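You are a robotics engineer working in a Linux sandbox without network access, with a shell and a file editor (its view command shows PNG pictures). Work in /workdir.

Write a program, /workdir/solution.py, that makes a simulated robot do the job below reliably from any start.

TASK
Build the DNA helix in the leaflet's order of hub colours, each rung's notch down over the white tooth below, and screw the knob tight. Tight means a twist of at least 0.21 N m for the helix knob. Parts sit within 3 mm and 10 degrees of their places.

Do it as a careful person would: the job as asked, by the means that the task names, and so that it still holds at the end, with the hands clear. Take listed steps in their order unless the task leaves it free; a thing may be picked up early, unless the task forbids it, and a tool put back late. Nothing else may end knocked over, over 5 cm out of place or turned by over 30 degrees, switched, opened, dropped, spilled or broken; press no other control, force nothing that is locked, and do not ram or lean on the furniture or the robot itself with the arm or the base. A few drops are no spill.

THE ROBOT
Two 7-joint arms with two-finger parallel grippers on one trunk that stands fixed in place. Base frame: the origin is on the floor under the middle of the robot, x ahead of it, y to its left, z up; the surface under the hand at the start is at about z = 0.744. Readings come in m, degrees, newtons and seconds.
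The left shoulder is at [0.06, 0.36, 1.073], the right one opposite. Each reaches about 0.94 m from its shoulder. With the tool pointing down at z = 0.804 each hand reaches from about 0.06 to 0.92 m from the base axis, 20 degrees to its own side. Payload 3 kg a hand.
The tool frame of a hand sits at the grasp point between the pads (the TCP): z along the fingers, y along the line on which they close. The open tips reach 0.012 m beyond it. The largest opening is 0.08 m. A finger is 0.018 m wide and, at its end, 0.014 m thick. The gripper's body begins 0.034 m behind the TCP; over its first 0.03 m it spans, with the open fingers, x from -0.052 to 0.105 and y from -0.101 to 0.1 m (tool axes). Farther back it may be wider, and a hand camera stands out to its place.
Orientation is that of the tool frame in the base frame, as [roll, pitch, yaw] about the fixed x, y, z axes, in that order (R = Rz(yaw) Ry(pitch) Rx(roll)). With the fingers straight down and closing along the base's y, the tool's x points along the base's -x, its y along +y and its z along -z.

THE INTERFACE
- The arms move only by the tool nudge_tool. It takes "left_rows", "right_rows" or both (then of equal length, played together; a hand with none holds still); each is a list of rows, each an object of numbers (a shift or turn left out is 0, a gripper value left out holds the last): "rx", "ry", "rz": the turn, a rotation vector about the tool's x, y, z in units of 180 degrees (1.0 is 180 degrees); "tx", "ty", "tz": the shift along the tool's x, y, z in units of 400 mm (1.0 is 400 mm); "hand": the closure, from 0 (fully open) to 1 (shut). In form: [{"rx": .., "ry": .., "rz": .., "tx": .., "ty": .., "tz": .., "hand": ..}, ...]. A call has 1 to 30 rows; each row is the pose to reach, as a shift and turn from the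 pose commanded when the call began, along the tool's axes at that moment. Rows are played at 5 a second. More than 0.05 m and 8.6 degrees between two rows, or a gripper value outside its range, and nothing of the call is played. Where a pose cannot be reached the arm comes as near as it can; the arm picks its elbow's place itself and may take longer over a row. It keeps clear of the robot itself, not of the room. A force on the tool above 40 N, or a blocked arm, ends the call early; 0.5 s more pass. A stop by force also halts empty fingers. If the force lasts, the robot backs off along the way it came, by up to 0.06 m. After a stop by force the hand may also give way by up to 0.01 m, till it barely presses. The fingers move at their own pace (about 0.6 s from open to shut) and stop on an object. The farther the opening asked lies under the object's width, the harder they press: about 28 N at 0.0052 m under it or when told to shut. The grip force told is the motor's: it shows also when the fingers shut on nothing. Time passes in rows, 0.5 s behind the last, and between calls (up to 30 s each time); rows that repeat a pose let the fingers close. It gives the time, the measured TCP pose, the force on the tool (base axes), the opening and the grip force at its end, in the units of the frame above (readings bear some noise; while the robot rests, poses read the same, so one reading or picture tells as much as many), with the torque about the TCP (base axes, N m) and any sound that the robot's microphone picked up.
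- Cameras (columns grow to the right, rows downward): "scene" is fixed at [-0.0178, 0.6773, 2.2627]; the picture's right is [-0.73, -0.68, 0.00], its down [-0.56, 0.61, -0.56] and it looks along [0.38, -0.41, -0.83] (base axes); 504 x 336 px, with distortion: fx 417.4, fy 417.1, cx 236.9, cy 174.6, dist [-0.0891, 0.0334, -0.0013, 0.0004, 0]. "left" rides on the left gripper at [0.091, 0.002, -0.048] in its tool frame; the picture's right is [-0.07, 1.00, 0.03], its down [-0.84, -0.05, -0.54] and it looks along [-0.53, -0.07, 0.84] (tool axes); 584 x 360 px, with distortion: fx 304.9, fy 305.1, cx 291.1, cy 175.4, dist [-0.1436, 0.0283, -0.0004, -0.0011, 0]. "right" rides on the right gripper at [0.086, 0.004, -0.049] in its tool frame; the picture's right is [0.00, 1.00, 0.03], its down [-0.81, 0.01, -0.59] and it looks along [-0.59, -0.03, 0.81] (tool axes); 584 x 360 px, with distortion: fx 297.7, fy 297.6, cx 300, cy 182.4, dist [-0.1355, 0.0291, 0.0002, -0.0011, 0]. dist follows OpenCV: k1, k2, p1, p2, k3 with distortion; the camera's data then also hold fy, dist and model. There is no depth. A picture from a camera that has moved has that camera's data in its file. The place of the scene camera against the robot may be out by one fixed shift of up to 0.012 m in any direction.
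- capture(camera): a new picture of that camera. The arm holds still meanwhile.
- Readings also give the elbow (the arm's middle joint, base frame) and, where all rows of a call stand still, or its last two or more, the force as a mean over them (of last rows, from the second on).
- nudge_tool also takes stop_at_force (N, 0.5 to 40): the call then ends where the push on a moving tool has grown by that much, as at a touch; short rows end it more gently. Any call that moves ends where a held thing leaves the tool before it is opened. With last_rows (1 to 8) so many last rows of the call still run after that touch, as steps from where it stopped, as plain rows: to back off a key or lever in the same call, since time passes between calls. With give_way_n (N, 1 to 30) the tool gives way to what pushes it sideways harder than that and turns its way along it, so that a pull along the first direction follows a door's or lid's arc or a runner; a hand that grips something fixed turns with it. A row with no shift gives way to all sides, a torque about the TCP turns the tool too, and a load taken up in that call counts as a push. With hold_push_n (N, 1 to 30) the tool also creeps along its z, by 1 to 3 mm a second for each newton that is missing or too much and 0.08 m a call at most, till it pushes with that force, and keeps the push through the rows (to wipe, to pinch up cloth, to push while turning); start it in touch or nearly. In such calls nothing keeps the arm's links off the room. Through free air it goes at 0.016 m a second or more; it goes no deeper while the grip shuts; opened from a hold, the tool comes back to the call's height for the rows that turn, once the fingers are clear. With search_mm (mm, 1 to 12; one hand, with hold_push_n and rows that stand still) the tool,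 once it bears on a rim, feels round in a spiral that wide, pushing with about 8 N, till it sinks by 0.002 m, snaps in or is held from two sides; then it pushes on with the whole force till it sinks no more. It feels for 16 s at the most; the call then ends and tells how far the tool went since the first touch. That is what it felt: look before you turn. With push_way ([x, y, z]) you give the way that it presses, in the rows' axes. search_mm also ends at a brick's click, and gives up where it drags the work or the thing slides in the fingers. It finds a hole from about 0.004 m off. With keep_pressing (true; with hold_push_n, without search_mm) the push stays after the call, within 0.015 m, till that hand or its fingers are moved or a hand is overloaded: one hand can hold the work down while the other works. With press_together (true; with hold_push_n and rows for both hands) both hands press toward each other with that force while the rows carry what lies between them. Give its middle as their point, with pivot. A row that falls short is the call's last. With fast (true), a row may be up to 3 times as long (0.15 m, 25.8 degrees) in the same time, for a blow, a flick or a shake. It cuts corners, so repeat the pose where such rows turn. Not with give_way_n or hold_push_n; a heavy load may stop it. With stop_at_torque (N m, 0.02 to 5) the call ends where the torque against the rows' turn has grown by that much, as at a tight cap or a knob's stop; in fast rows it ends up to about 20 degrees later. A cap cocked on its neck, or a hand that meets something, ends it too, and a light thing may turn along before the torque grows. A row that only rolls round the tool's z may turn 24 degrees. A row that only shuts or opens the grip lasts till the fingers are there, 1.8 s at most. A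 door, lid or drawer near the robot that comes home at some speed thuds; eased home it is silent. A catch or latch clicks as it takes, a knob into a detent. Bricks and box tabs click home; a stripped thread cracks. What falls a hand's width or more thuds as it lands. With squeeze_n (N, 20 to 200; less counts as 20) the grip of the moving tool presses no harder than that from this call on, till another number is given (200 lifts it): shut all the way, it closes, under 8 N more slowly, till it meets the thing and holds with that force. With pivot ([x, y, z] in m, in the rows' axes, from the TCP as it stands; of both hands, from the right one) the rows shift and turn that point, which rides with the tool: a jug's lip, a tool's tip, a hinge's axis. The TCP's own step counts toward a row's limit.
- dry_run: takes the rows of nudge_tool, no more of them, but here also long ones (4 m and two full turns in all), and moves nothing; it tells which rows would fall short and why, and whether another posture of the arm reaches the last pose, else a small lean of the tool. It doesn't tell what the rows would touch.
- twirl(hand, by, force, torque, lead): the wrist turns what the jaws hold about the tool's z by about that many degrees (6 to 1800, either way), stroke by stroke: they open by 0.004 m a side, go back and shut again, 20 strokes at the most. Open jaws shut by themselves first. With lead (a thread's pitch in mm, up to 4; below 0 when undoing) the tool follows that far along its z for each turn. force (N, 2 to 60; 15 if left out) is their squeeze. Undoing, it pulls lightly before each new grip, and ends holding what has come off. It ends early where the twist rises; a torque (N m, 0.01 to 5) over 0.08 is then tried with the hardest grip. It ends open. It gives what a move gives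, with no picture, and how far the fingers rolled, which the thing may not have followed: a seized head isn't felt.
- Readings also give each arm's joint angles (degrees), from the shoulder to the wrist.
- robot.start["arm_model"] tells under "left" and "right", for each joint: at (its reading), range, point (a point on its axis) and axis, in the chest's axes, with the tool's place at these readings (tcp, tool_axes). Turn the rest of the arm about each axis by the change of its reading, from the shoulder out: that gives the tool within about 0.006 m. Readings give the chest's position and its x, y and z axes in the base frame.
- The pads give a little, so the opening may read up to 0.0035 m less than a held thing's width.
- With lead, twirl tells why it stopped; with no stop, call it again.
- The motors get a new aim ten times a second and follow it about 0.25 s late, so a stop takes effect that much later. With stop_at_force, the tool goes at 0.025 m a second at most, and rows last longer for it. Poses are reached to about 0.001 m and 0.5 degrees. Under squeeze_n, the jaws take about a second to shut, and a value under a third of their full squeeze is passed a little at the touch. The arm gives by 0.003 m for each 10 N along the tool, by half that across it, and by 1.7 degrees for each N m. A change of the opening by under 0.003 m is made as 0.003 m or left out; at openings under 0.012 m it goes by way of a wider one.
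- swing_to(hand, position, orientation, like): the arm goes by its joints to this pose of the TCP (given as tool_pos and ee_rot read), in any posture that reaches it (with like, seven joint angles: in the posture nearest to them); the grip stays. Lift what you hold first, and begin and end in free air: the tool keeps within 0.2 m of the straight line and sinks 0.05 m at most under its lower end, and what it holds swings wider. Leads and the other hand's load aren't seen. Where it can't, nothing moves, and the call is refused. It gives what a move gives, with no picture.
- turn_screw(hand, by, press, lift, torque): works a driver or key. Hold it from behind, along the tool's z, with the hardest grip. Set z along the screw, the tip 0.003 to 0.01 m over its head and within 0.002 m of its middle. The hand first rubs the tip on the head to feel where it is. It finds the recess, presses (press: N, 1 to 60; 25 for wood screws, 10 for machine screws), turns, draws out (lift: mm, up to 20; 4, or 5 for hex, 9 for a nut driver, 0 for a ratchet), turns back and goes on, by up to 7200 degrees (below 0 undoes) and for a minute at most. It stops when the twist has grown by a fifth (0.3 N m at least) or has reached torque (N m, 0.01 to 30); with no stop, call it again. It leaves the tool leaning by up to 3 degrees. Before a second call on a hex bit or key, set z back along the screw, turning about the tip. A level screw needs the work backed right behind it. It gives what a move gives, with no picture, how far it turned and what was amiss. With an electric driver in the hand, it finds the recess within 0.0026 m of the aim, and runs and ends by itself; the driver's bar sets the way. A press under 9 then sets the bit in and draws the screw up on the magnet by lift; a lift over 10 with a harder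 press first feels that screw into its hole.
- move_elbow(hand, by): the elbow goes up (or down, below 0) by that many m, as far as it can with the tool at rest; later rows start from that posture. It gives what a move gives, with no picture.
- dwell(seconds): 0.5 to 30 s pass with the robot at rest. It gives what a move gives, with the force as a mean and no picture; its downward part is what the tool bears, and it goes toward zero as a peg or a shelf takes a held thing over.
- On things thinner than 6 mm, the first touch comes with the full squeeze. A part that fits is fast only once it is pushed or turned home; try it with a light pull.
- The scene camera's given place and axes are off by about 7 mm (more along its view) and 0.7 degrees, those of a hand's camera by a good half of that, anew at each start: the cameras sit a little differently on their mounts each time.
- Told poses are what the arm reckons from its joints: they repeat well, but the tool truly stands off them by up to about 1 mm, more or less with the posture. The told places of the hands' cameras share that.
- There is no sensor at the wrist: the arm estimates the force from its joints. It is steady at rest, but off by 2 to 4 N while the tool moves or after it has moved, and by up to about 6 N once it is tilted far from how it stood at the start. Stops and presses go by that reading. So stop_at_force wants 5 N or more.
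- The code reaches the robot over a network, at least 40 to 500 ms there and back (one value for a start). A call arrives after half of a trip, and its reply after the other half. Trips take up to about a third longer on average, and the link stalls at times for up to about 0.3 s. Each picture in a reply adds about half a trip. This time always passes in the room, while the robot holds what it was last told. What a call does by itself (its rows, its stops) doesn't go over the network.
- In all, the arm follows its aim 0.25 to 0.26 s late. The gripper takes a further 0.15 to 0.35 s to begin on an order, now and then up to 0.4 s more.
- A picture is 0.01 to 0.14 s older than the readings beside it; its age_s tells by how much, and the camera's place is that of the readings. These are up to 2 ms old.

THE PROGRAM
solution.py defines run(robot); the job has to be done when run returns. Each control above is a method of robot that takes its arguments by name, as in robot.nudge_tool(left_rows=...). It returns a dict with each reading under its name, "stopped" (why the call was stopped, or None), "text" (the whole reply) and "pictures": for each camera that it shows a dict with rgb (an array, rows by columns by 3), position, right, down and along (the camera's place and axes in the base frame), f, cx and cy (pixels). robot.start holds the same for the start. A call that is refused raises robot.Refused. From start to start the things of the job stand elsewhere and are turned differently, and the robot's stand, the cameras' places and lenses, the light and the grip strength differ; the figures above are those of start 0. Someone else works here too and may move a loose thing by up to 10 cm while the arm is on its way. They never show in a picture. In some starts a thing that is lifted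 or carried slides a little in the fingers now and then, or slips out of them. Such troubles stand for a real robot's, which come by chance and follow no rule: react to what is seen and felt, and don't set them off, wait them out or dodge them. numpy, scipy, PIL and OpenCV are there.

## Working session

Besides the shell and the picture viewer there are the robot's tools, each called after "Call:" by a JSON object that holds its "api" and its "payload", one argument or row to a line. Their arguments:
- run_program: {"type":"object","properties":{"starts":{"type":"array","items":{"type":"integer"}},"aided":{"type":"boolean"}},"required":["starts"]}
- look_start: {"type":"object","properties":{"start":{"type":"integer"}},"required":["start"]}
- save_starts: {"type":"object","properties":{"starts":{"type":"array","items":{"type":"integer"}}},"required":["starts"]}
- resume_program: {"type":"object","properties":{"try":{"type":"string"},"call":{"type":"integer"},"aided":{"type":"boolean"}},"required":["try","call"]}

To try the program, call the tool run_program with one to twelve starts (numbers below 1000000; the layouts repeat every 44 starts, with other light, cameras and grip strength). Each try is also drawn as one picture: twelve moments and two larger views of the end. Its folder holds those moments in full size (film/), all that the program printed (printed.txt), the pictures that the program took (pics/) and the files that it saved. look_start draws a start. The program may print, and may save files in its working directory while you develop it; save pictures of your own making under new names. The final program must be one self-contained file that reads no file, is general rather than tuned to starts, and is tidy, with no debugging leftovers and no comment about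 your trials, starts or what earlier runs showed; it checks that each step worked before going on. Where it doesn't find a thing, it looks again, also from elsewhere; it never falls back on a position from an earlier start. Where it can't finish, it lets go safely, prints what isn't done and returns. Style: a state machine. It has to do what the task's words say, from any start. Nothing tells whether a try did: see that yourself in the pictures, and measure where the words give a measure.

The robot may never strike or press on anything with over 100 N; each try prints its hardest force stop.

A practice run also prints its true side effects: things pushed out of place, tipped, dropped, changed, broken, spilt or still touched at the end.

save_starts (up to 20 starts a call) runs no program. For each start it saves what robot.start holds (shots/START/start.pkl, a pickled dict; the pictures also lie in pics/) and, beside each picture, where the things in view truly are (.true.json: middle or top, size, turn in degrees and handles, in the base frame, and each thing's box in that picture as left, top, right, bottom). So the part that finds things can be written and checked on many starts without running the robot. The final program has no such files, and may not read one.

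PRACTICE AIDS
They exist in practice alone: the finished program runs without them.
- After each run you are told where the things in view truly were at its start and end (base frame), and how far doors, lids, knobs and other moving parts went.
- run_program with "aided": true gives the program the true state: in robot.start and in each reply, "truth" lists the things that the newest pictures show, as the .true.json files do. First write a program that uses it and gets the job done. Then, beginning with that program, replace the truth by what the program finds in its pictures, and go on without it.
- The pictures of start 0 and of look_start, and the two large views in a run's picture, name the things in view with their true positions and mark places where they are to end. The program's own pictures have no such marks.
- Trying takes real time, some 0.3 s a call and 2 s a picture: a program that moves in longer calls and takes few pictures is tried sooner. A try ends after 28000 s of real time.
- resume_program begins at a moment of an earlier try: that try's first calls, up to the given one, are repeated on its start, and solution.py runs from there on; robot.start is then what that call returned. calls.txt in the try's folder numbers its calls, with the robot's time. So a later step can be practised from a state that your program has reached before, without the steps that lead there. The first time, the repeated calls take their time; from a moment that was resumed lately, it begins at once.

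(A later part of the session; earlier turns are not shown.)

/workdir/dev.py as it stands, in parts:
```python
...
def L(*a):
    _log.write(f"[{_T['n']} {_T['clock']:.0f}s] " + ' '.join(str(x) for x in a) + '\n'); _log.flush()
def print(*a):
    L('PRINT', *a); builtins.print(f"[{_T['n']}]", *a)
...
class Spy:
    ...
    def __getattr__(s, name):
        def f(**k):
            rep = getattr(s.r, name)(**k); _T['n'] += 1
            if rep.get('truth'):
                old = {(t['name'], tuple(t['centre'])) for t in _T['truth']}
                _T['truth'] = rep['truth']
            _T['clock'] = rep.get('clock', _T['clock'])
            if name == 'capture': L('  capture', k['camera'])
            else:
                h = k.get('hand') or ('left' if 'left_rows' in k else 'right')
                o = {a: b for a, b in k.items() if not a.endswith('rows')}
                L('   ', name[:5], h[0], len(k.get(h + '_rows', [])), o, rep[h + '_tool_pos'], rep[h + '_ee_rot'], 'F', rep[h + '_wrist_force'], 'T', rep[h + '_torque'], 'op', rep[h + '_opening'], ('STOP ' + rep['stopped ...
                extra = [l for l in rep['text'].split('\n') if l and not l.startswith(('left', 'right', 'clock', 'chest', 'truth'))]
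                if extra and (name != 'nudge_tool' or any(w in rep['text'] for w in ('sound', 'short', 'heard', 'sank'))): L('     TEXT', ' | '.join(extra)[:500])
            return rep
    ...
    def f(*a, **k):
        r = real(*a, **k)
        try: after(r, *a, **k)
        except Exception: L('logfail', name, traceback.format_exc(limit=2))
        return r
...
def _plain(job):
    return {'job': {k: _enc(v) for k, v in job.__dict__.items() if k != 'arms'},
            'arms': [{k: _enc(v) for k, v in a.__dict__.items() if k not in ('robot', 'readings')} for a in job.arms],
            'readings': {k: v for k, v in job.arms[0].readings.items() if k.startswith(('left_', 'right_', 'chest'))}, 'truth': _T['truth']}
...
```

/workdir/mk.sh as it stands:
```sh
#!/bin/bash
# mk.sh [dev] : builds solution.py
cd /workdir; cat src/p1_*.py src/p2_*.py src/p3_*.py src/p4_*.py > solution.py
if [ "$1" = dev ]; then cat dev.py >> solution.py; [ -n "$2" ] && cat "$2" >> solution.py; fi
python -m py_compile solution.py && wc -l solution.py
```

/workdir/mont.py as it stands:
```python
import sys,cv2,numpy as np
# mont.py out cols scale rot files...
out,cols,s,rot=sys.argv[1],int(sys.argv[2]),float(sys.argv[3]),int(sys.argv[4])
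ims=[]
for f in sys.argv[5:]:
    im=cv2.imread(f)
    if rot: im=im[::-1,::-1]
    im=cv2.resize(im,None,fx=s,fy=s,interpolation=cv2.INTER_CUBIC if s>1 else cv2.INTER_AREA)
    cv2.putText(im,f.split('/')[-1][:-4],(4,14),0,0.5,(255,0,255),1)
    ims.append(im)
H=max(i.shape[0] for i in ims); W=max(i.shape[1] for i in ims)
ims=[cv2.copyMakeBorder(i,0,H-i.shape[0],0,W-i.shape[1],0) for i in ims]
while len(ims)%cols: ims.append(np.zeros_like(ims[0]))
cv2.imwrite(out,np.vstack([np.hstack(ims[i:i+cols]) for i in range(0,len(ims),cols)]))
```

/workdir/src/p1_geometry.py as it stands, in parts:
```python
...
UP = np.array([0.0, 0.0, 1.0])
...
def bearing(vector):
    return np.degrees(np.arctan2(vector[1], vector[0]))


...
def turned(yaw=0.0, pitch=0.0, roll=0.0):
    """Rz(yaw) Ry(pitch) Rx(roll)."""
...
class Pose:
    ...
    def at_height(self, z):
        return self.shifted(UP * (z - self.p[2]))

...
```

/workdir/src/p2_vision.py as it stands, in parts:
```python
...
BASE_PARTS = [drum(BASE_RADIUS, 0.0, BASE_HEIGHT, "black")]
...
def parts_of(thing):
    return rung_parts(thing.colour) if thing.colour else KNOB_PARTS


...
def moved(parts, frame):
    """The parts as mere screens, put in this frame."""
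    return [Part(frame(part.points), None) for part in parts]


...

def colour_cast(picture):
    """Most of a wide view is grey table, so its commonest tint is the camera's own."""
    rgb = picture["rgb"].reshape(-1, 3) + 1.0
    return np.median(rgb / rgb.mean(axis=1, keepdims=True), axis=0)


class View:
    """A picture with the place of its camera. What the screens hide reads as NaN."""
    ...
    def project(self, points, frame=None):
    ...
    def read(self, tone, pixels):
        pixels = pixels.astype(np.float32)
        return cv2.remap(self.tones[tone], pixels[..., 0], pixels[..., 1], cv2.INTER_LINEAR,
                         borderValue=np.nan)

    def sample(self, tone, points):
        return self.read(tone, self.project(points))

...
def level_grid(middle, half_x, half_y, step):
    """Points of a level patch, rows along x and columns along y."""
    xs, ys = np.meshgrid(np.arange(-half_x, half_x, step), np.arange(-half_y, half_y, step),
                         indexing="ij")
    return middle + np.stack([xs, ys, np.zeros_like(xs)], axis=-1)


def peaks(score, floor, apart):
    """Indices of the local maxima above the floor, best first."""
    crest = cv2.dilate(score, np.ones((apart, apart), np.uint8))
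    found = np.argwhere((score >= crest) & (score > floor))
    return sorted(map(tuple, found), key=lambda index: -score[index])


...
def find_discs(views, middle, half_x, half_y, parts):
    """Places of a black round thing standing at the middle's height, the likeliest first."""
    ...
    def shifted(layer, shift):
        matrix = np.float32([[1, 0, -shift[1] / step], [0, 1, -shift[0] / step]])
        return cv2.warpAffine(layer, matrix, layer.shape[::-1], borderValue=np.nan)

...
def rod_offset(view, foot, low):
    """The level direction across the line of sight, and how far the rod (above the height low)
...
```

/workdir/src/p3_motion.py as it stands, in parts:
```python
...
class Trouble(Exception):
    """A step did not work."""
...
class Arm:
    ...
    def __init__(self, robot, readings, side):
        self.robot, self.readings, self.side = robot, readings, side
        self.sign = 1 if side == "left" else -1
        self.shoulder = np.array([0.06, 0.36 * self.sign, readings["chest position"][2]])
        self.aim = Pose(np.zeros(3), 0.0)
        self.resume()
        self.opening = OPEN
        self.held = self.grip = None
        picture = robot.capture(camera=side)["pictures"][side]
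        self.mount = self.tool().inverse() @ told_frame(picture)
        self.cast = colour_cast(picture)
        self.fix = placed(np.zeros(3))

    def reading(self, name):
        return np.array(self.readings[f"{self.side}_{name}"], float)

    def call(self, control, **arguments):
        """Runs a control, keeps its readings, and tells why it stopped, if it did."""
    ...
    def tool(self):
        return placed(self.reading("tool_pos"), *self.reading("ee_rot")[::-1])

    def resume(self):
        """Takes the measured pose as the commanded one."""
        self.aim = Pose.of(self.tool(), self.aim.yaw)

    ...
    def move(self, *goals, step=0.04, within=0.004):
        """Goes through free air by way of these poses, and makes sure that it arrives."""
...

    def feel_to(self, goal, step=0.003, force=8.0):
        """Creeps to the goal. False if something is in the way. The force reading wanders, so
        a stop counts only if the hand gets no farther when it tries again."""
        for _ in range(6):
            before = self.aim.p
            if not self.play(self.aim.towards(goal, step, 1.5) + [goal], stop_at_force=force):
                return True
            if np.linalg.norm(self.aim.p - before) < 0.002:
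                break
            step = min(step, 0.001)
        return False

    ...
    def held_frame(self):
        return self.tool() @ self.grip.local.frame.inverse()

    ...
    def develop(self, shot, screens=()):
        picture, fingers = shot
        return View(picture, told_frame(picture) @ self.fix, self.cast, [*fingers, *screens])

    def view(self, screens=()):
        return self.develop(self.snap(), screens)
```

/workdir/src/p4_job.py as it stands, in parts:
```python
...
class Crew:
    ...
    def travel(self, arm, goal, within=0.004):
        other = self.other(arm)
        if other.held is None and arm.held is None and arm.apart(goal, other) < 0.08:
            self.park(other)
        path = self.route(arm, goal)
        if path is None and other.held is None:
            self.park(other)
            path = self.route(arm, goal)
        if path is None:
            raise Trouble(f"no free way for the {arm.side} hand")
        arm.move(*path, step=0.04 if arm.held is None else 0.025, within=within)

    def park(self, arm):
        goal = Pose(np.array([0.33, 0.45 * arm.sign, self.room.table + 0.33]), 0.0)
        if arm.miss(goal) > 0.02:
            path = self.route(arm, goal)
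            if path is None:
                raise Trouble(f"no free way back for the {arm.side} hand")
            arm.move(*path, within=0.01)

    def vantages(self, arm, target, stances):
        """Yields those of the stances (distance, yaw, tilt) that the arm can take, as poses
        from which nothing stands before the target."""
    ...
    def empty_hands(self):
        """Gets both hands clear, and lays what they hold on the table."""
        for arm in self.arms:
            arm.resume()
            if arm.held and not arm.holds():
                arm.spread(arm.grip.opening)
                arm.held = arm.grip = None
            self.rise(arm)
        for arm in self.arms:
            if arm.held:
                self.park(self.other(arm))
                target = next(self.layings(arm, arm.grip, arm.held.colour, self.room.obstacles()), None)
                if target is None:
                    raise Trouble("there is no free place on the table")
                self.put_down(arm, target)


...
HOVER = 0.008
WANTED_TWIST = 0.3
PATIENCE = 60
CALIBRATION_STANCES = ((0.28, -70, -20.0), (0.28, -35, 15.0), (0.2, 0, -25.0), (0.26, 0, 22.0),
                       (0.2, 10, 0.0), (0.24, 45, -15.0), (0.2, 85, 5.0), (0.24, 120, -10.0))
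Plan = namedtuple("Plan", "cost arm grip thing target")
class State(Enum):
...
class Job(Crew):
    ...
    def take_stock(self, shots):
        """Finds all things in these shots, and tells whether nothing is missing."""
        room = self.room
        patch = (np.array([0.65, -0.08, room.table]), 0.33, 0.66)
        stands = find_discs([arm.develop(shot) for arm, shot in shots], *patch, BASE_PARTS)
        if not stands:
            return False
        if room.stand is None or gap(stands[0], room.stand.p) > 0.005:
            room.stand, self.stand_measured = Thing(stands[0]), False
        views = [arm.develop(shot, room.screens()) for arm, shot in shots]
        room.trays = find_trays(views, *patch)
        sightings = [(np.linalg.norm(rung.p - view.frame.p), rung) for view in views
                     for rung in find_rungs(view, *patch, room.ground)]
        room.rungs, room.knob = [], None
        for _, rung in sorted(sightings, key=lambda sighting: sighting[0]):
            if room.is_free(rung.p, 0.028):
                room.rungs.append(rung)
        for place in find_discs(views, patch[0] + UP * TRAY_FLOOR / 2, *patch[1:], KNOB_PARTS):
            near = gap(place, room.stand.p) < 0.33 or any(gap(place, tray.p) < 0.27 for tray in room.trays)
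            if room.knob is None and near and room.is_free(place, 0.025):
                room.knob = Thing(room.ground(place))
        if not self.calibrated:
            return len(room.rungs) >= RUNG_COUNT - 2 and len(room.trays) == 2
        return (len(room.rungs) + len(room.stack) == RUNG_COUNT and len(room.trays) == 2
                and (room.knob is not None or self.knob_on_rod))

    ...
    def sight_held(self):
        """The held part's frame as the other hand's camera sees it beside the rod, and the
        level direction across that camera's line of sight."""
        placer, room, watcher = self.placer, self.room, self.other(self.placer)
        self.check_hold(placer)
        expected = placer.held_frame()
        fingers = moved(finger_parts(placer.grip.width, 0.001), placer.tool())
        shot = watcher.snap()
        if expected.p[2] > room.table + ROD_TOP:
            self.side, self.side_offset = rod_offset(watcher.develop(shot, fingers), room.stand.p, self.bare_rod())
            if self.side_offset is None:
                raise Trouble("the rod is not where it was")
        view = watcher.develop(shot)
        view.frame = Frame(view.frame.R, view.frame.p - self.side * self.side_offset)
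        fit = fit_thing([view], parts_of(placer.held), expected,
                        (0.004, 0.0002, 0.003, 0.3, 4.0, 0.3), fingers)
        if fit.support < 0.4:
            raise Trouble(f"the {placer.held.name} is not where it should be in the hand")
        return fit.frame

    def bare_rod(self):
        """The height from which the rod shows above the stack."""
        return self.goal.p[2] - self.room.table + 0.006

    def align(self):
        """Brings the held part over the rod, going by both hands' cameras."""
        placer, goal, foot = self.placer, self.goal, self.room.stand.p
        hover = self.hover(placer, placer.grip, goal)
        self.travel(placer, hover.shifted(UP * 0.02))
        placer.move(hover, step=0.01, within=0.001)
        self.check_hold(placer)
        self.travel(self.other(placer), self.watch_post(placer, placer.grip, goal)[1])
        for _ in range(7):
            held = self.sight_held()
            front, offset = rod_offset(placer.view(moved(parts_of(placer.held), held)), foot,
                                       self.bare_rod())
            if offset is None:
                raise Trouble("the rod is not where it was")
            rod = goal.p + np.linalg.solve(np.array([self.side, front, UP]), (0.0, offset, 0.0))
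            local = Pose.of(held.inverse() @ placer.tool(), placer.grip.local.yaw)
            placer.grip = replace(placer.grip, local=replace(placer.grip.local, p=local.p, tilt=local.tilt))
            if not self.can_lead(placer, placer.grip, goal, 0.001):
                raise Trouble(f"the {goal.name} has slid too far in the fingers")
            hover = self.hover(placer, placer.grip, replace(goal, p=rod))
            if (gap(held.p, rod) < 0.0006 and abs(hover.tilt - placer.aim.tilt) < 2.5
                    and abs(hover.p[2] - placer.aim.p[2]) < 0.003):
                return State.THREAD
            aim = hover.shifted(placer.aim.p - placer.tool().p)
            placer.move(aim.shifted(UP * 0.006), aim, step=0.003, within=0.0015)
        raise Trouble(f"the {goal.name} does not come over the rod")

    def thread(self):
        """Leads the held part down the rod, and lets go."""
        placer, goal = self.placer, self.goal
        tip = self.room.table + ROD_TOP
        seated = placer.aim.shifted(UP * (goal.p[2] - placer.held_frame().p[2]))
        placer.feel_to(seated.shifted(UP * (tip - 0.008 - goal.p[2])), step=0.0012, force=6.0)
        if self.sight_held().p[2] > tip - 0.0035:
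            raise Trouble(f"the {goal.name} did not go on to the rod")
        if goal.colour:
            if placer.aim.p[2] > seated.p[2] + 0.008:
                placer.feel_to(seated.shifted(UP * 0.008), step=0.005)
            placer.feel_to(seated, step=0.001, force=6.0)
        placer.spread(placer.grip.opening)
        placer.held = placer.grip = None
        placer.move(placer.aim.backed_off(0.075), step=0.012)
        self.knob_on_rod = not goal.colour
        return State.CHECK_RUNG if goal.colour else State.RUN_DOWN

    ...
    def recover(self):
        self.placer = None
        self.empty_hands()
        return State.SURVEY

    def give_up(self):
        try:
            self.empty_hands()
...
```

Call:
{"api": "run_program", "payload": {
  "starts": [3]
}}

```text
start 3: the program ran to its end; ended at 39 s after 24 calls; force stops 0; side effects: none; picture: runs/019_start3/film.png
truly, at the start (base frame, m): helix stand middle [0.746, 0.053, 0.838], turned -11.0 degrees; helix rung middle [0.772, 0.43, 0.756], turned -120.0 degrees; helix rung middle [0.772, -0.268, 0.756], turned -63.0 degrees; helix rung middle [0.667, 0.402, 0.756], turned 98.0 degrees; helix rung middle [0.729, -0.121, 0.756], turned 129.0 degrees; helix rung middle [0.801, -0.114, 0.756], turned -76.0 degrees; helix rung middle [0.819, 0.309, 0.756], turned -82.0 degrees; helix rung middle [0.691, 0.263, 0.756], turned -100.0 degrees; helix rung middle [0.86, -0.072, 0.756], turned -84.0 degrees; helix rung middle [0.831, -0.245, 0.756], turned -68.0 degrees; helix rung middle [0.752, 0.285, 0.756], turned 92.0 degrees; helix knob middle [0.889, -0.2, 0.757], turned -85.0 degrees; left rung tray middle [0.733, 0.348, 0.75], turned -78.0 degrees; right rung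 tray middle [0.811, -0.174, 0.75], turned -78.0 degrees
truly, at the end (base frame, m): helix stand middle [0.746, 0.053, 0.838], turned -11.0 degrees; helix rung middle [0.772, 0.43, 0.756], turned -120.0 degrees; helix rung middle [0.772, -0.268, 0.756], turned -63.0 degrees; helix rung middle [0.667, 0.402, 0.756], turned 98.0 degrees; helix rung middle [0.729, -0.121, 0.756], turned 129.0 degrees; helix rung middle [0.801, -0.114, 0.756], turned -76.0 degrees; helix rung middle [0.819, 0.309, 0.756], turned -82.0 degrees; helix rung middle [0.691, 0.263, 0.756], turned -100.0 degrees; helix rung middle [0.86, -0.072, 0.756], turned -84.0 degrees; helix rung middle [0.831, -0.245, 0.756], turned -68.0 degrees; helix rung middle [0.752, 0.285, 0.756], turned 92.0 degrees; helix knob middle [0.889, -0.2, 0.757], turned -85.0 degrees; right rung tray middle [0.811, -0.174, 0.75], turned -78.0 degrees
move     2.9 [ -7. -51. -10. 161.  -9.  70. -10.] elbow [-0.137  0.351  1.334] miss 0.4
elbow    3.9 [ -7. -51. -10. 161.  -9.  70. -10.] elbow [-0.136  0.351  1.334] miss 0.3
['clock: 3.9', 'left hand out of reach, approached as far as the arm can: row 1']
move     7.7 [  8.  25.  35. 130. -84.  22.  96.] elbow [0.245 0.286 1.332] miss 0.3
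elbow    8.9 [ 17.  22.  25. 130. -81.  18.  95.] elbow [0.231 0.27  1.337] miss 0.3
['clock: 8.9', 'left hand out of reach, approached as far as the arm can: row 1']
move     14.3 [-41.  56.  84. 114. -38.  54. -54.] elbow [0.316 0.476 1.24 ] miss 2.8
elbow    16.5 [ -5.  16.  38. 116.  24.  48. -95.] elbow [0.215 0.324 1.358] miss 2.7
move     22.7 [-40. -53.  19. 161.  16.  71. -33.] elbow [-0.082  0.208  1.325] miss 0.6
elbow    23.8 [-34. -52.  14. 161.  12.  70. -30.] elbow [-0.094  0.231  1.331] miss 0.5
move     27.1 [  27.    6.   12.  150.   80.   17. -118.] elbow [0.154 0.294 1.379] miss 0.7
elbow    28.0 [  27.    6.   12.  150.   80.   17. -118.] elbow [0.154 0.294 1.379] miss 0.9
move     30.7 [ -6. -11.  36. 150.  34.  -3. -23.] elbow [0.072 0.313 1.396] miss 1.5
elbow    31.7 [ -6. -11.  36. 150.  34.  -3. -23.] elbow [0.072 0.313 1.396] miss 1.3
move     34.6 [-30. -51.  10. 161.   9.  70. -27.] elbow [-0.102  0.25   1.334] miss 0.7
elbow    35.6 [-30. -51.  10. 161.   9.  70. -27.] elbow [-0.102  0.25   1.335] miss 0.7
again    36.5 [-30. -51.  10. 161.   9.  70. -27.] elbow [-0.102  0.25   1.335] miss 0.7
row      37.4 [-30. -51.  10. 161.   9.  70. -27.] elbow [-0.102  0.25   1.335] miss 0.7
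{'stopped': None, 'text': 'every row is in reach', 'every row is in reach': '', 'pictures': {}}
swing    38.8 [-17. -50.  -1. 161.  -1.  69. -18.] elbow [-0.122  0.304  1.338] miss 0.8
['clock: 38.8']
calls 23 clock 38.8
```

```bash
cd /workdir && ls shots/24/pics; python mont.py tmp/m.png 3 1.0 0 shots/24/pics/000_scene.png shots/2/pics/000_scene.png shots/3/pics/000_scene.png shots/16/pics/000_scene.png shots/37/pics/000_scene.png shots/42/pics/000_scene.png
```

```text
000_left.json
000_left.png
000_left.true.json
000_right.json
000_right.png
000_right.true.json
000_scene.json
000_scene.png
000_scene.true.json
```

View /workdir/tmp/m.png

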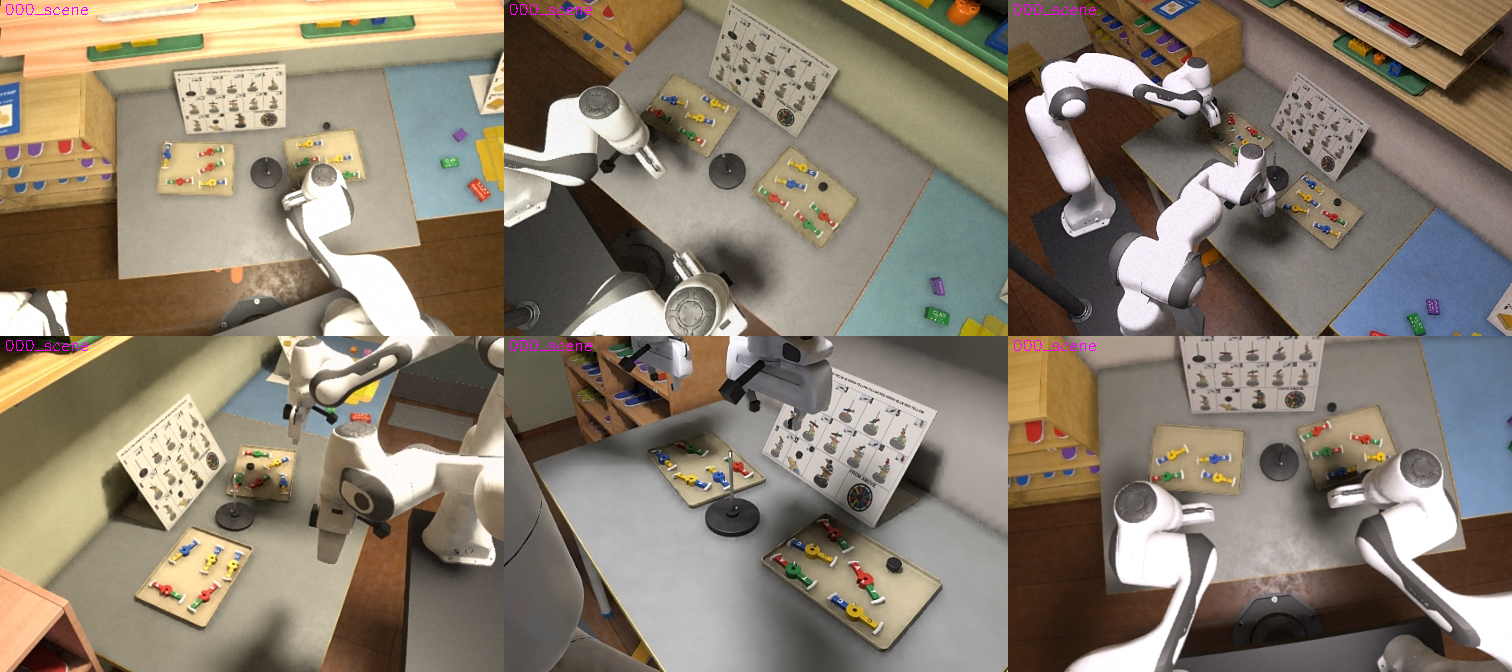

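```bash
cd /workdir && grep -h "stock\|mount\|table " runs/018_start24/log.txt | head -16 | cut -c1-190; sed -n 60,86p runs/018_start24/log.txt | grep -v capture | cut -c1-90; python mont.py tmp/m.png 2 1.0 1 shots/24/pics/000_left.png shots/24/pics/000_right.png
```

```text
[14 13s] stock False 0 rungs 0 trays; stand None knob None true [0.796, -0.584, 0.75] yaw 114.0 tilt 0 z [0.74, 0.761]
[26 25s] stock False 10 rungs 1 trays; stand [ 0.3012 -0.0591  0.744 ] knob [0.3133 0.1265 0.744 ] true [0.796, -0.584, 0.75] yaw 114.0 tilt 0 z [0.74, 0.761]
[38 64s] stock False 10 rungs 1 trays; stand [ 0.6869 -0.269   0.744 ] knob [ 0.7917 -0.5837  0.744 ] true [0.796, -0.584, 0.75] yaw 114.0 tilt 0 z [0.74, 0.761]
[48 119s] table left 0.7398 [0.689, -0.273, 0.835] yaw -48.0 tilt 0 z [0.74, 0.931]
[59 145s] table right 0.7403 [0.689, -0.273, 0.835] yaw -48.0 tilt 0 z [0.74, 0.931]
[77 168s] mount [0. 0. 0.] inf [0, 0, 0, 0, 1]
[77 168s] mount [0. 0. 0.] inf [0, 0, 0, 0, 1]
[91 185s] stock False 10 rungs 1 trays; stand [ 0.6869 -0.269   0.74  ] knob [ 0.9952 -0.2493  0.74  ] true [0.796, -0.584, 0.75] yaw 114.0 tilt 0 z [0.74, 0.761]
[103 210s] stock False 10 rungs 1 trays; stand [ 0.6869 -0.269   0.74  ] knob [ 0.9163 -0.2498  0.74  ] true [0.796, -0.584, 0.75] yaw 114.0 tilt 0 z [0.74, 0.761]
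[115 244s] stock False 10 rungs 1 trays; stand [ 0.6869 -0.269   0.74  ] knob [ 0.7935 -0.5859  0.74  ] true [0.796, -0.584, 0.75] yaw 114.0 tilt 0 z [0.74, 0.761]
[125 295s] table left 0.7397 [0.689, -0.273, 0.835] yaw -48.0 tilt 0 z [0.74, 0.931]
[136 320s] table right 0.7401 [0.689, -0.273, 0.835] yaw -48.0 tilt 0 z [0.74, 0.931]
[154 343s] mount [0. 0. 0.] inf [0, 0, 0, 1, 1]
[154 343s] mount [0. 0. 0.] inf [0, 0, 0, 1, 1]
[168 360s] stock False 10 rungs 1 trays; stand [ 0.6869 -0.269   0.7399] knob [ 0.9945 -0.2492  0.7399] true [0.796, -0.584, 0.75] yaw 114.0 tilt 0 z [0.74, 0.761]
[180 392s] stock False 10 rungs 1 trays; stand [ 0.6869 -0.269   0.7399] knob [ 0.9161 -0.2496  0.7399] true [0.796, -0.584, 0.75] yaw 114.0 tilt 0 z [0.74, 0.761]
[54 136s]     nudge r 23 {'stop_at_force': 6.0} [0.486, -0.1684, 0.7522] [179.9, -0.1, -15
[55 137s]     nudge r 2 {} [0.4859, -0.1686, 0.7571] [179.9, -0.1, -155.8] F [-0.1, -0.2, 
[56 141s]     nudge r 30 {'stop_at_force': 6.0} [0.486, -0.1682, 0.7523] [179.9, 0.0, -155
[57 142s]     nudge r 30 {'stop_at_force': 6.0} [0.486, -0.1683, 0.7523] [179.9, 0.0, -155
[58 143s]     nudge r 2 {} [0.486, -0.1686, 0.7566] [179.9, 0.0, -155.8] F [-0.1, -0.5, -2
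[59 145s]     nudge r 3 {} [0.4873, -0.1687, 0.8159] [179.9, 0.0, -155.8] F [-0.8, -1.1, -
[59 145s] table right 0.7403 [0.689, -0.273, 0.835] yaw -48.0 tilt 0 z [0.74, 0.931]
[60 149s]     nudge l 16 {} [0.7218, 0.0792, 0.9047] [-179.8, 15.0, 116.6] F [-0.1, 0.3, 0
[61 150s]     nudge l 1 {} [0.7217, 0.0791, 0.9047] [-179.8, 15.0, 116.7] F [-0.1, 0.2, 0.
[62 151s]     nudge l 1 {} [0.7217, 0.0791, 0.9047] [-179.8, 15.0, 116.7] F [-0.1, 0.2, 0.
[63 152s]     nudge l 1 {} [0.7217, 0.0791, 0.9047] [-179.8, 15.0, 116.7] F [-0.1, 0.2, 0.
[65 154s]     nudge l 6 {} [0.6684, 0.0398, 0.8788] [-179.8, 21.9, 151.8] F [-0.3, -0.9, 0
[66 155s]     nudge l 1 {} [0.6685, 0.0401, 0.8786] [-179.8, 21.9, 151.8] F [-0.8, -1.0, 0
[68 157s]     nudge l 5 {} [0.7445, -0.0087, 0.8583] [-179.8, -0.3, 161.7] F [-0.2, -0.1, 
[69 158s]     nudge l 1 {} [0.7446, -0.0086, 0.8586] [-179.8, -0.1, 161.7] F [-0.7, -0.2, 
[71 160s]     nudge l 6 {} [0.7194, -0.0212, 0.9423] [-179.9, -7.7, -163.5] F [-1.2, -0.3,
[72 161s]     nudge l 1 {} [0.7194, -0.0213, 0.9423] [-180.0, -7.7, -163.6] F [-1.2, -0.2,
[74 165s]     nudge r 12 {} [0.3298, -0.4489, 1.0697] [-180.0, -0.1, -179.9] F [0.5, 1.1, 
[75 167s]     nudge l 7 {} [0.7193, -0.0648, 0.8972] [180.0, 5.0, -123.3] F [-1.1, 1.5, 1.
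[76 168s]     nudge l 1 {} [0.7195, -0.0646, 0.8975] [180.0, 5.0, -123.4] F [-1.1, 1.6, 1.
[77 168s] mount [0. 0. 0.] inf [0, 0, 0, 0, 1]
[77 168s] mount [0. 0. 0.] inf [0, 0, 0, 0, 1]
```

View /workdir/tmp/m.png

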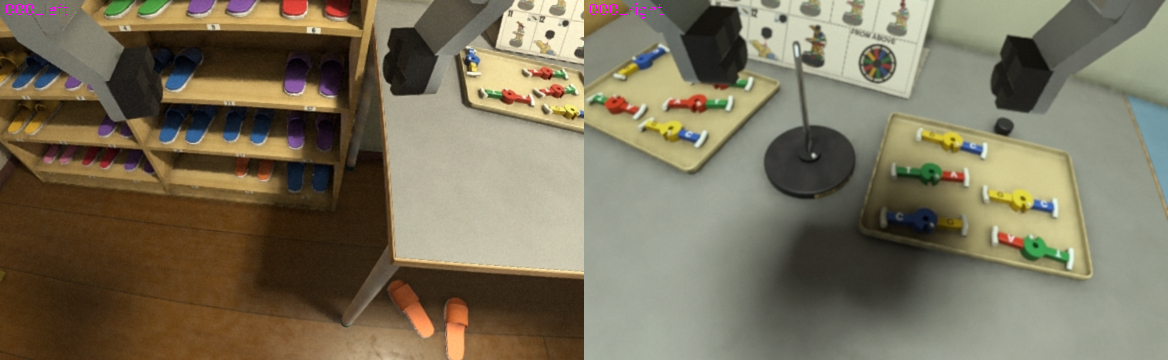

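```bash
cd /workdir && (sed -n 262,272p runs/018_start2/log.txt; sed -n 554,564p runs/018_start2/log.txt; sed -n 327,332p runs/018_start3/log.txt; sed -n 548,563p runs/018_start3/log.txt) | grep -v capture | sed 's/nudge //; s/stop_at_force/saf/' | cut -c1-200; grep -B14 "did not come" runs/018_start25/log.txt | grep -v "capture\|nudge" | cut -c1-200
```

```text
[216 327s] rod [ 0.8945  0.447  -0.    ] 0.4
[216 327s] fit sight_held d [-0.2 -0.  -0.2] [ 0.  -0.4 -0. ] sup 0.62 74 | at [ 0.6486 -0.043   0.9384] 24.2 true [0.646, -0.043, 0.948] yaw 24.0 tilt 1 z [0.937, 0.958]
[217 328s]     r 1 {} [0.6129, -0.0583, 0.9562] [-180.0, 26.2, -155.8] F [1.3, -0.9, 0.5] T [0.13, -0.04, 0.21] op 0.0109  
[218 328s] rod [-0.3701  0.929   0.    ] 0.2
[218 328s] STATE thread level 0
[219 331s]     r 14 {'saf': 6.0} [0.6138, -0.0581, 0.9475] [-180.0, 26.7, -155.9] F [2.2, -1.7, 2.0] T [0.23, -0.11, 0.17] op 0.0109 STOP stopped in row 11 (right hand): the force on the tool changed 
[220 333s]     r 9 {'saf': 6.0} [0.6134, -0.0582, 0.948] [-179.9, 26.7, -155.5] F [1.7, -1.7, 1.7] T [0.24, -0.35, 0.11] op 0.0109 STOP stopped in row 6 (right hand): the force on the tool changed by 
[221 334s]     l 1 {} [0.5657, 0.124, 1.058] [-179.8, 32.2, 114.8] F [0.2, -0.8, 0.6] T [-0.03, 0.11, -0.02] op 0.0796  
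[222 334s] fit sight_held d [-0.3 -0.   0.2] [ 0.  -1.4 -0. ] sup 0.65 75 | at [ 0.649  -0.0429  0.9308] 24.5 true [0.645, -0.043, 0.94] yaw 25.0 tilt 0 z [0.931, 0.95]
[438 667s] STATE thread level 0
[439 671s]     r 15 {'saf': 6.0} [0.6166, -0.0581, 0.9399] [179.9, 26.9, -155.4] F [5.0, -0.9, 3.7] T [0.42, -0.42, 0.19] op 0.0111  
[440 672s]     l 1 {} [0.5654, 0.125, 1.0597] [-179.8, 32.1, 114.6] F [0.4, 2.0, 0.2] T [-0.19, 0.32, -0.14] op 0.0796  
[441 672s] fit sight_held d [ 0.3 -0.  -0.4] [ 0.  -0.5  0. ] sup 0.63 70 | at [ 0.6505 -0.0429  0.924 ] 24.6 true [0.648, -0.043, 0.933] yaw 24.0 tilt 0 z [0.923, 0.943]
[442 679s]     r 30 {'saf': 8.0} [0.617, -0.0582, 0.7907] [-180.0, 26.7, -155.2] F [5.1, -1.0, 4.2] T [0.39, -0.21, 0.07] op 0.0111  
[443 680s]     r 1 {'saf': 8.0} [0.617, -0.0582, 0.7905] [-180.0, 26.7, -155.2] F [5.7, -1.2, 3.6] T [0.38, -0.17, 0.06] op 0.0111  
[444 682s]     r 10 {'saf': 6.0} [0.6169, -0.058, 0.7831] [180.0, 26.8, -155.3] F [5.5, -2.1, 4.7] T [0.3, -0.23, 0.08] op 0.0111  
[445 684s]     r 1 {} [0.6168, -0.0579, 0.7829] [-180.0, 26.7, -155.3] F [1.1, -2.6, 2.1] T [0.28, -0.13, 0.15] op 0.0262  
[446 685s]     r 1 {} [0.6169, -0.0579, 0.783] [180.0, 26.8, -155.3] F [1.0, -2.5, 2.1] T [0.28, -0.15, 0.13] op 0.0262  
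[447 687s]     r 8 {} [0.5844, -0.0729, 0.8484] [179.9, 26.7, -155.4] F [1.7, -2.3, 0.2] T [0.22, -0.15, 0.2] op 0.0262  
[264 384s] STATE thread level 1
[265 387s]     r 15 {'saf': 6.0} [0.7148, 0.0391, 0.9487] [179.7, 27.7, -154.8] F [0.0, 0.8, 0.1] T [-0.11, -0.07, -0.12] op 0.0113 STOP stopped in row 12 (right hand): the force on the tool changed b
[266 389s]     r 9 {'saf': 6.0} [0.7144, 0.0389, 0.9473] [-180.0, 27.5, -154.4] F [-1.1, 1.1, 0.4] T [-0.07, -0.13, 0.04] op 0.0113 STOP stopped in row 6 (right hand): the force on the tool changed by
[267 390s]     l 1 {} [0.6543, 0.2232, 1.0513] [180.0, 32.1, 115.8] F [-1.0, 0.8, 0.5] T [-0.04, 0.07, -0.37] op 0.0795  
[268 390s] fit sight_held d [ 0.9 -0.   0.9] [ 0.  -1.8 -0. ] sup 0.67 69 | at [0.7454 0.0539 0.9331] 25.6 true [0.747, 0.054, 0.942] yaw 25.0 tilt 2 z [0.93, 0.953]
[439 660s] STATE fetch level 3
[440 666s]     l 9 {} [0.5667, 0.0409, 0.861] [179.8, -8.3, 148.0] F [-1.6, 0.0, 1.7] T [0.05, -0.16, -0.06] op 0.08  
[441 667s]     l 1 {} [0.5669, 0.041, 0.8607] [179.8, -8.2, 148.1] F [-1.9, -0.3, 1.7] T [0.1, -0.25, -0.12] op 0.08  
[442 667s] close yellow [0.5788 0.037  0.7429] 37.8 true [0.578, 0.037, 0.752] yaw 38.0 tilt 0 z [0.743, 0.762]
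[443 671s]     l 14 {} [0.33, 0.4498, 1.0743] [179.7, 0.0, -179.9] F [0.3, 0.4, -1.3] T [0.22, -0.07, -0.02] op 0.08  
[444 672s]     r 1 {} [0.6402, -0.2992, 1.1196] [-179.5, -2.9, 179.9] F [-0.1, 0.7, -0.4] T [-0.05, 0.11, -0.21] op 0.0261  
[445 673s]     r 1 {} [0.6402, -0.2992, 1.1196] [-179.5, -2.9, 179.9] F [0.0, 0.7, -0.6] T [-0.05, 0.12, -0.22] op 0.0261  
[446 677s]     r 13 {} [0.5519, 0.0138, 0.8082] [-179.5, 26.9, -142.2] F [0.2, 2.1, 0.0] T [-0.23, 0.03, -0.32] op 0.0261  
[447 678s]     r 2 {} [0.5518, 0.0138, 0.8082] [-179.5, 26.9, -142.2] F [0.3, 2.0, 0.0] T [-0.22, 0.04, -0.31] op 0.0261  
[448 679s]     r 2 {} [0.5503, 0.0151, 0.8092] [179.9, 26.7, -141.9] F [0.2, 1.1, -0.7] T [0.14, 0.01, -0.29] op 0.0261  
[449 681s]     r 1 {} [0.5503, 0.015, 0.8092] [179.9, 26.7, -141.9] F [0.2, 1.4, -0.6] T [0.1, 0.02, -0.3] op 0.0261  
[450 681s] fit pick_up d [1.4 0.3 0. ] [0. 0. 0.] sup 0.08 92 | at [0.5797 0.0381 0.7429] 37.8 true [0.559, 0.135, 0.752] yaw 34.0 tilt 0 z [0.743, 0.762]
[450 681s] pick False right w 0.0114 tilt 27.0 op 0.026 cost 0.0 true [0.559, 0.135, 0.752] yaw 34.0 tilt 0 z [0.743, 0.762]
[450 681s] PRINT FETCH: the yellow rung did not come into the hand
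[159 274s] close red [ 0.5197 -0.0851  0.7491] 135.9 true [0.52, -0.087, 0.758] yaw 136.0 tilt 0 z [0.749, 0.768]
[165 286s] fit pick_up d [0. 0. 0.] [0. 0. 0.] sup 0.0 100 | at [ 0.5197 -0.0851  0.7491] 135.9 true [0.587, -0.102, 0.758] yaw 136.0 tilt 0 z [0.749, 0.768]
[165 286s] pick False left w 0.0114 tilt 27.0 op 0.026 cost 0.0 true [0.587, -0.102, 0.758] yaw 136.0 tilt 0 z [0.749, 0.768]
[165 286s] PRINT FETCH: the red rung did not come into the hand
```

```bash
cd /workdir && cp -r src tmp/src_v2 && python - <<'E'
import re
def sub(path, old, new, n=1):
    s=open(path).read(); assert s.count(old)>=1, (path, old[:60]); open(path,'w').write(s.replace(old,new) if n==0 else s.replace(old,new,n))
P2,P3,P4='src/p2_vision.py','src/p3_motion.py','src/p4_job.py'
sub(P2,'''def colour_cast(picture):
    """Most of a wide view is grey table, so its commonest tint is the camera's own."""
    rgb = picture["rgb"].reshape(-1, 3) + 1.0
    return np.median(rgb / rgb.mean(axis=1, keepdims=True), axis=0)


''','')
sub(P2,'''def peaks(score''','''def colour_cast(views, grid):
    """The tint of the grey table, which is the least warm of the large things in this patch."""
    rgb = np.array([cv2.remap(cv2.blur(view.rgb, (7, 7)), view.project(grid).astype(np.float32),
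                              None, cv2.INTER_NEAREST) for view in views])
    rgb = rgb[np.isfinite([view.sample("dark", grid) for view in views]) & (rgb.min(axis=3) > 30)]
    tints = rgb / rgb.mean(axis=1, keepdims=True)
    cast = tints[np.argsort(tints[:, 0] - tints[:, 2])[len(tints) // 4]]
    for _ in range(5):
        cast = tints[np.linalg.norm(tints - cast, axis=1) < 0.06].mean(axis=0)
    return cast


def peaks(score''')
sub(P3,'''        self.cast = colour_cast(picture)
''','''        self.cast = np.ones(3)
''')
sub(P3,'''            self.resume()
            goals = goals[-1:]
''','''            self.raise_elbow()
            self.resume()
            goals = goals[-1:]
''')
sub(P3,'''    def feel_to(self''','''    def raise_elbow(self):
        """Left to itself, the elbow wanders aside move by move, till a joint meets its stop."""
        if abs(self.reading("joint angles")[2]) > 28.0:
            self.call("move_elbow", hand=self.side, by=0.3)

    def untangle(self):
        """Swings a wound-up arm back into a plain posture. This needs room all round the hand."""
        joints = self.reading("joint angles")
        if max(abs(joints[2]), abs(joints[4])) > 60.0:
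            turn = -self.sign * bearing(self.aim.p - self.shoulder)
            self.call("swing_to", hand=self.side, position=self.reading("tool_pos").tolist(),
                      orientation=self.reading("ee_rot").tolist(),
                      like=[turn, -30.0, 0.0, 150.0, 0.0, 60.0, turn])
            self.resume()

    def feel_to(self''')
sub(P4,'''        arm.move(*path, step=0.04 if arm.held is None else 0.025, within=within)
''','''        arm.move(*path, step=0.04 if arm.held is None else 0.025, within=within)
        arm.raise_elbow()
''')
sub(P4,'''np.array([0.33, 0.45 * arm.sign, self.room.table + 0.33])''','''np.array([0.38, 0.45 * arm.sign, self.room.table + 0.33])''')
sub(P4,'''            arm.move(*path, within=0.01)
''','''            arm.move(*path, within=0.01)
            arm.raise_elbow()
            arm.untangle()
''')
sub(P4,'''        stands = find_discs([arm.develop(shot) for arm, shot in shots], *patch, BASE_PARTS)
''','''        for arm in self.arms:
            arm.cast *= colour_cast([arm.develop(shot) for taker, shot in shots if taker is arm],
                                    level_grid(patch[0], 0.25, 0.4, 0.005))
        stands = find_discs([arm.develop(shot) for arm, shot in shots], patch[0], 0.12, 0.3,
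                            BASE_PARTS)
''')
s=open(P4).read()
a=s.index('        for _ in range(7):\n            held = self.sight_held()'); b=s.index('        if goal.colour:\n            if placer.aim.p[2] > seated')
s=s[:a]+'''        held = self.sight_held()
        rod_offset(placer.view(moved(parts_of(placer.held), held)), foot, self.bare_rod())
        return State.THREAD

    def thread(self):
        """Leads the held part down the rod, and lets go."""
        placer, goal = self.placer, self.goal
        hover = placer.aim
        for along, across in SEARCH:
            over = hover.shifted(turned(hover.yaw) @ (along, across, 0.0) * 0.0025)
            placer.move(placer.aim.at_height(hover.p[2]), over, step=0.005, within=0.001)
            if placer.feel_to(over.shifted(-UP * (HOVER + 0.008)), step=0.0012, force=6.0):
                break
        else:
            raise Trouble(f"the {goal.name} did not go on to the rod")
        print("on at", along, across)
        seated = replace(placer.aim, p=placer.tool().p + UP * (goal.p[2] - placer.held_frame().p[2]))
'''+s[b:]
s=s.replace('''PATIENCE = 60
''','''PATIENCE = 60
SEARCH = sorted(product(range(-3, 4), (0, -1, 1)), key=lambda step: step[0] ** 2 + 5 * step[1] ** 2)
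''')
s=s.replace('''        if fit.support < 0.4:
            raise Trouble(f"the {placer.held.name} is not''','''        if fit.support < 0.1:
            raise Trouble(f"the {placer.held.name} is not''').replace('''            if self.side_offset is None:
                raise Trouble("the rod is not where it was")''','''            self.side_offset = self.side_offset or 0.0''')
s=s.replace('''        self.empty_hands()
        return State.SURVEY''','''        self.empty_hands()
        for arm in self.arms:
            if abs(arm.reading("joint angles")[2]) > 60:
                self.park(arm)
        return State.SURVEY''')
open(P4,'w').write(s)
# dev: joints in the log; every capture noted with the state needed offline
sub('dev.py',"""            if name == 'capture': L('  capture', k['camera'])
""","""            if name == 'capture':
                _T['pic'] = _T.get('pic', 0) + 1; L('  capture', k['camera'], _T['pic'])
                if _T['job']:
                    d = _plain(_T['job']); d.update(pic=rep['pictures'][k['camera']], hand=k['camera'], state=_T['state'], who=[f.function for f in inspect.stack()[1:9]])
                    pickle.dump(d, open(f"cap_{_T['n']:04d}_{_T['state']}_{k['camera']}.pkl", 'wb'))
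""")
sub('dev.py',"""'op', rep[h + '_opening'], (""","""'op', rep[h + '_opening'], 'J', [round(x) for x in rep[h + '_joint angles']], (""")
E
./mk.sh dev; df -h /workdir | tail -1
```

```text
1918 solution.py
/dev/vda        252G  1.7G   80G   3% /
```

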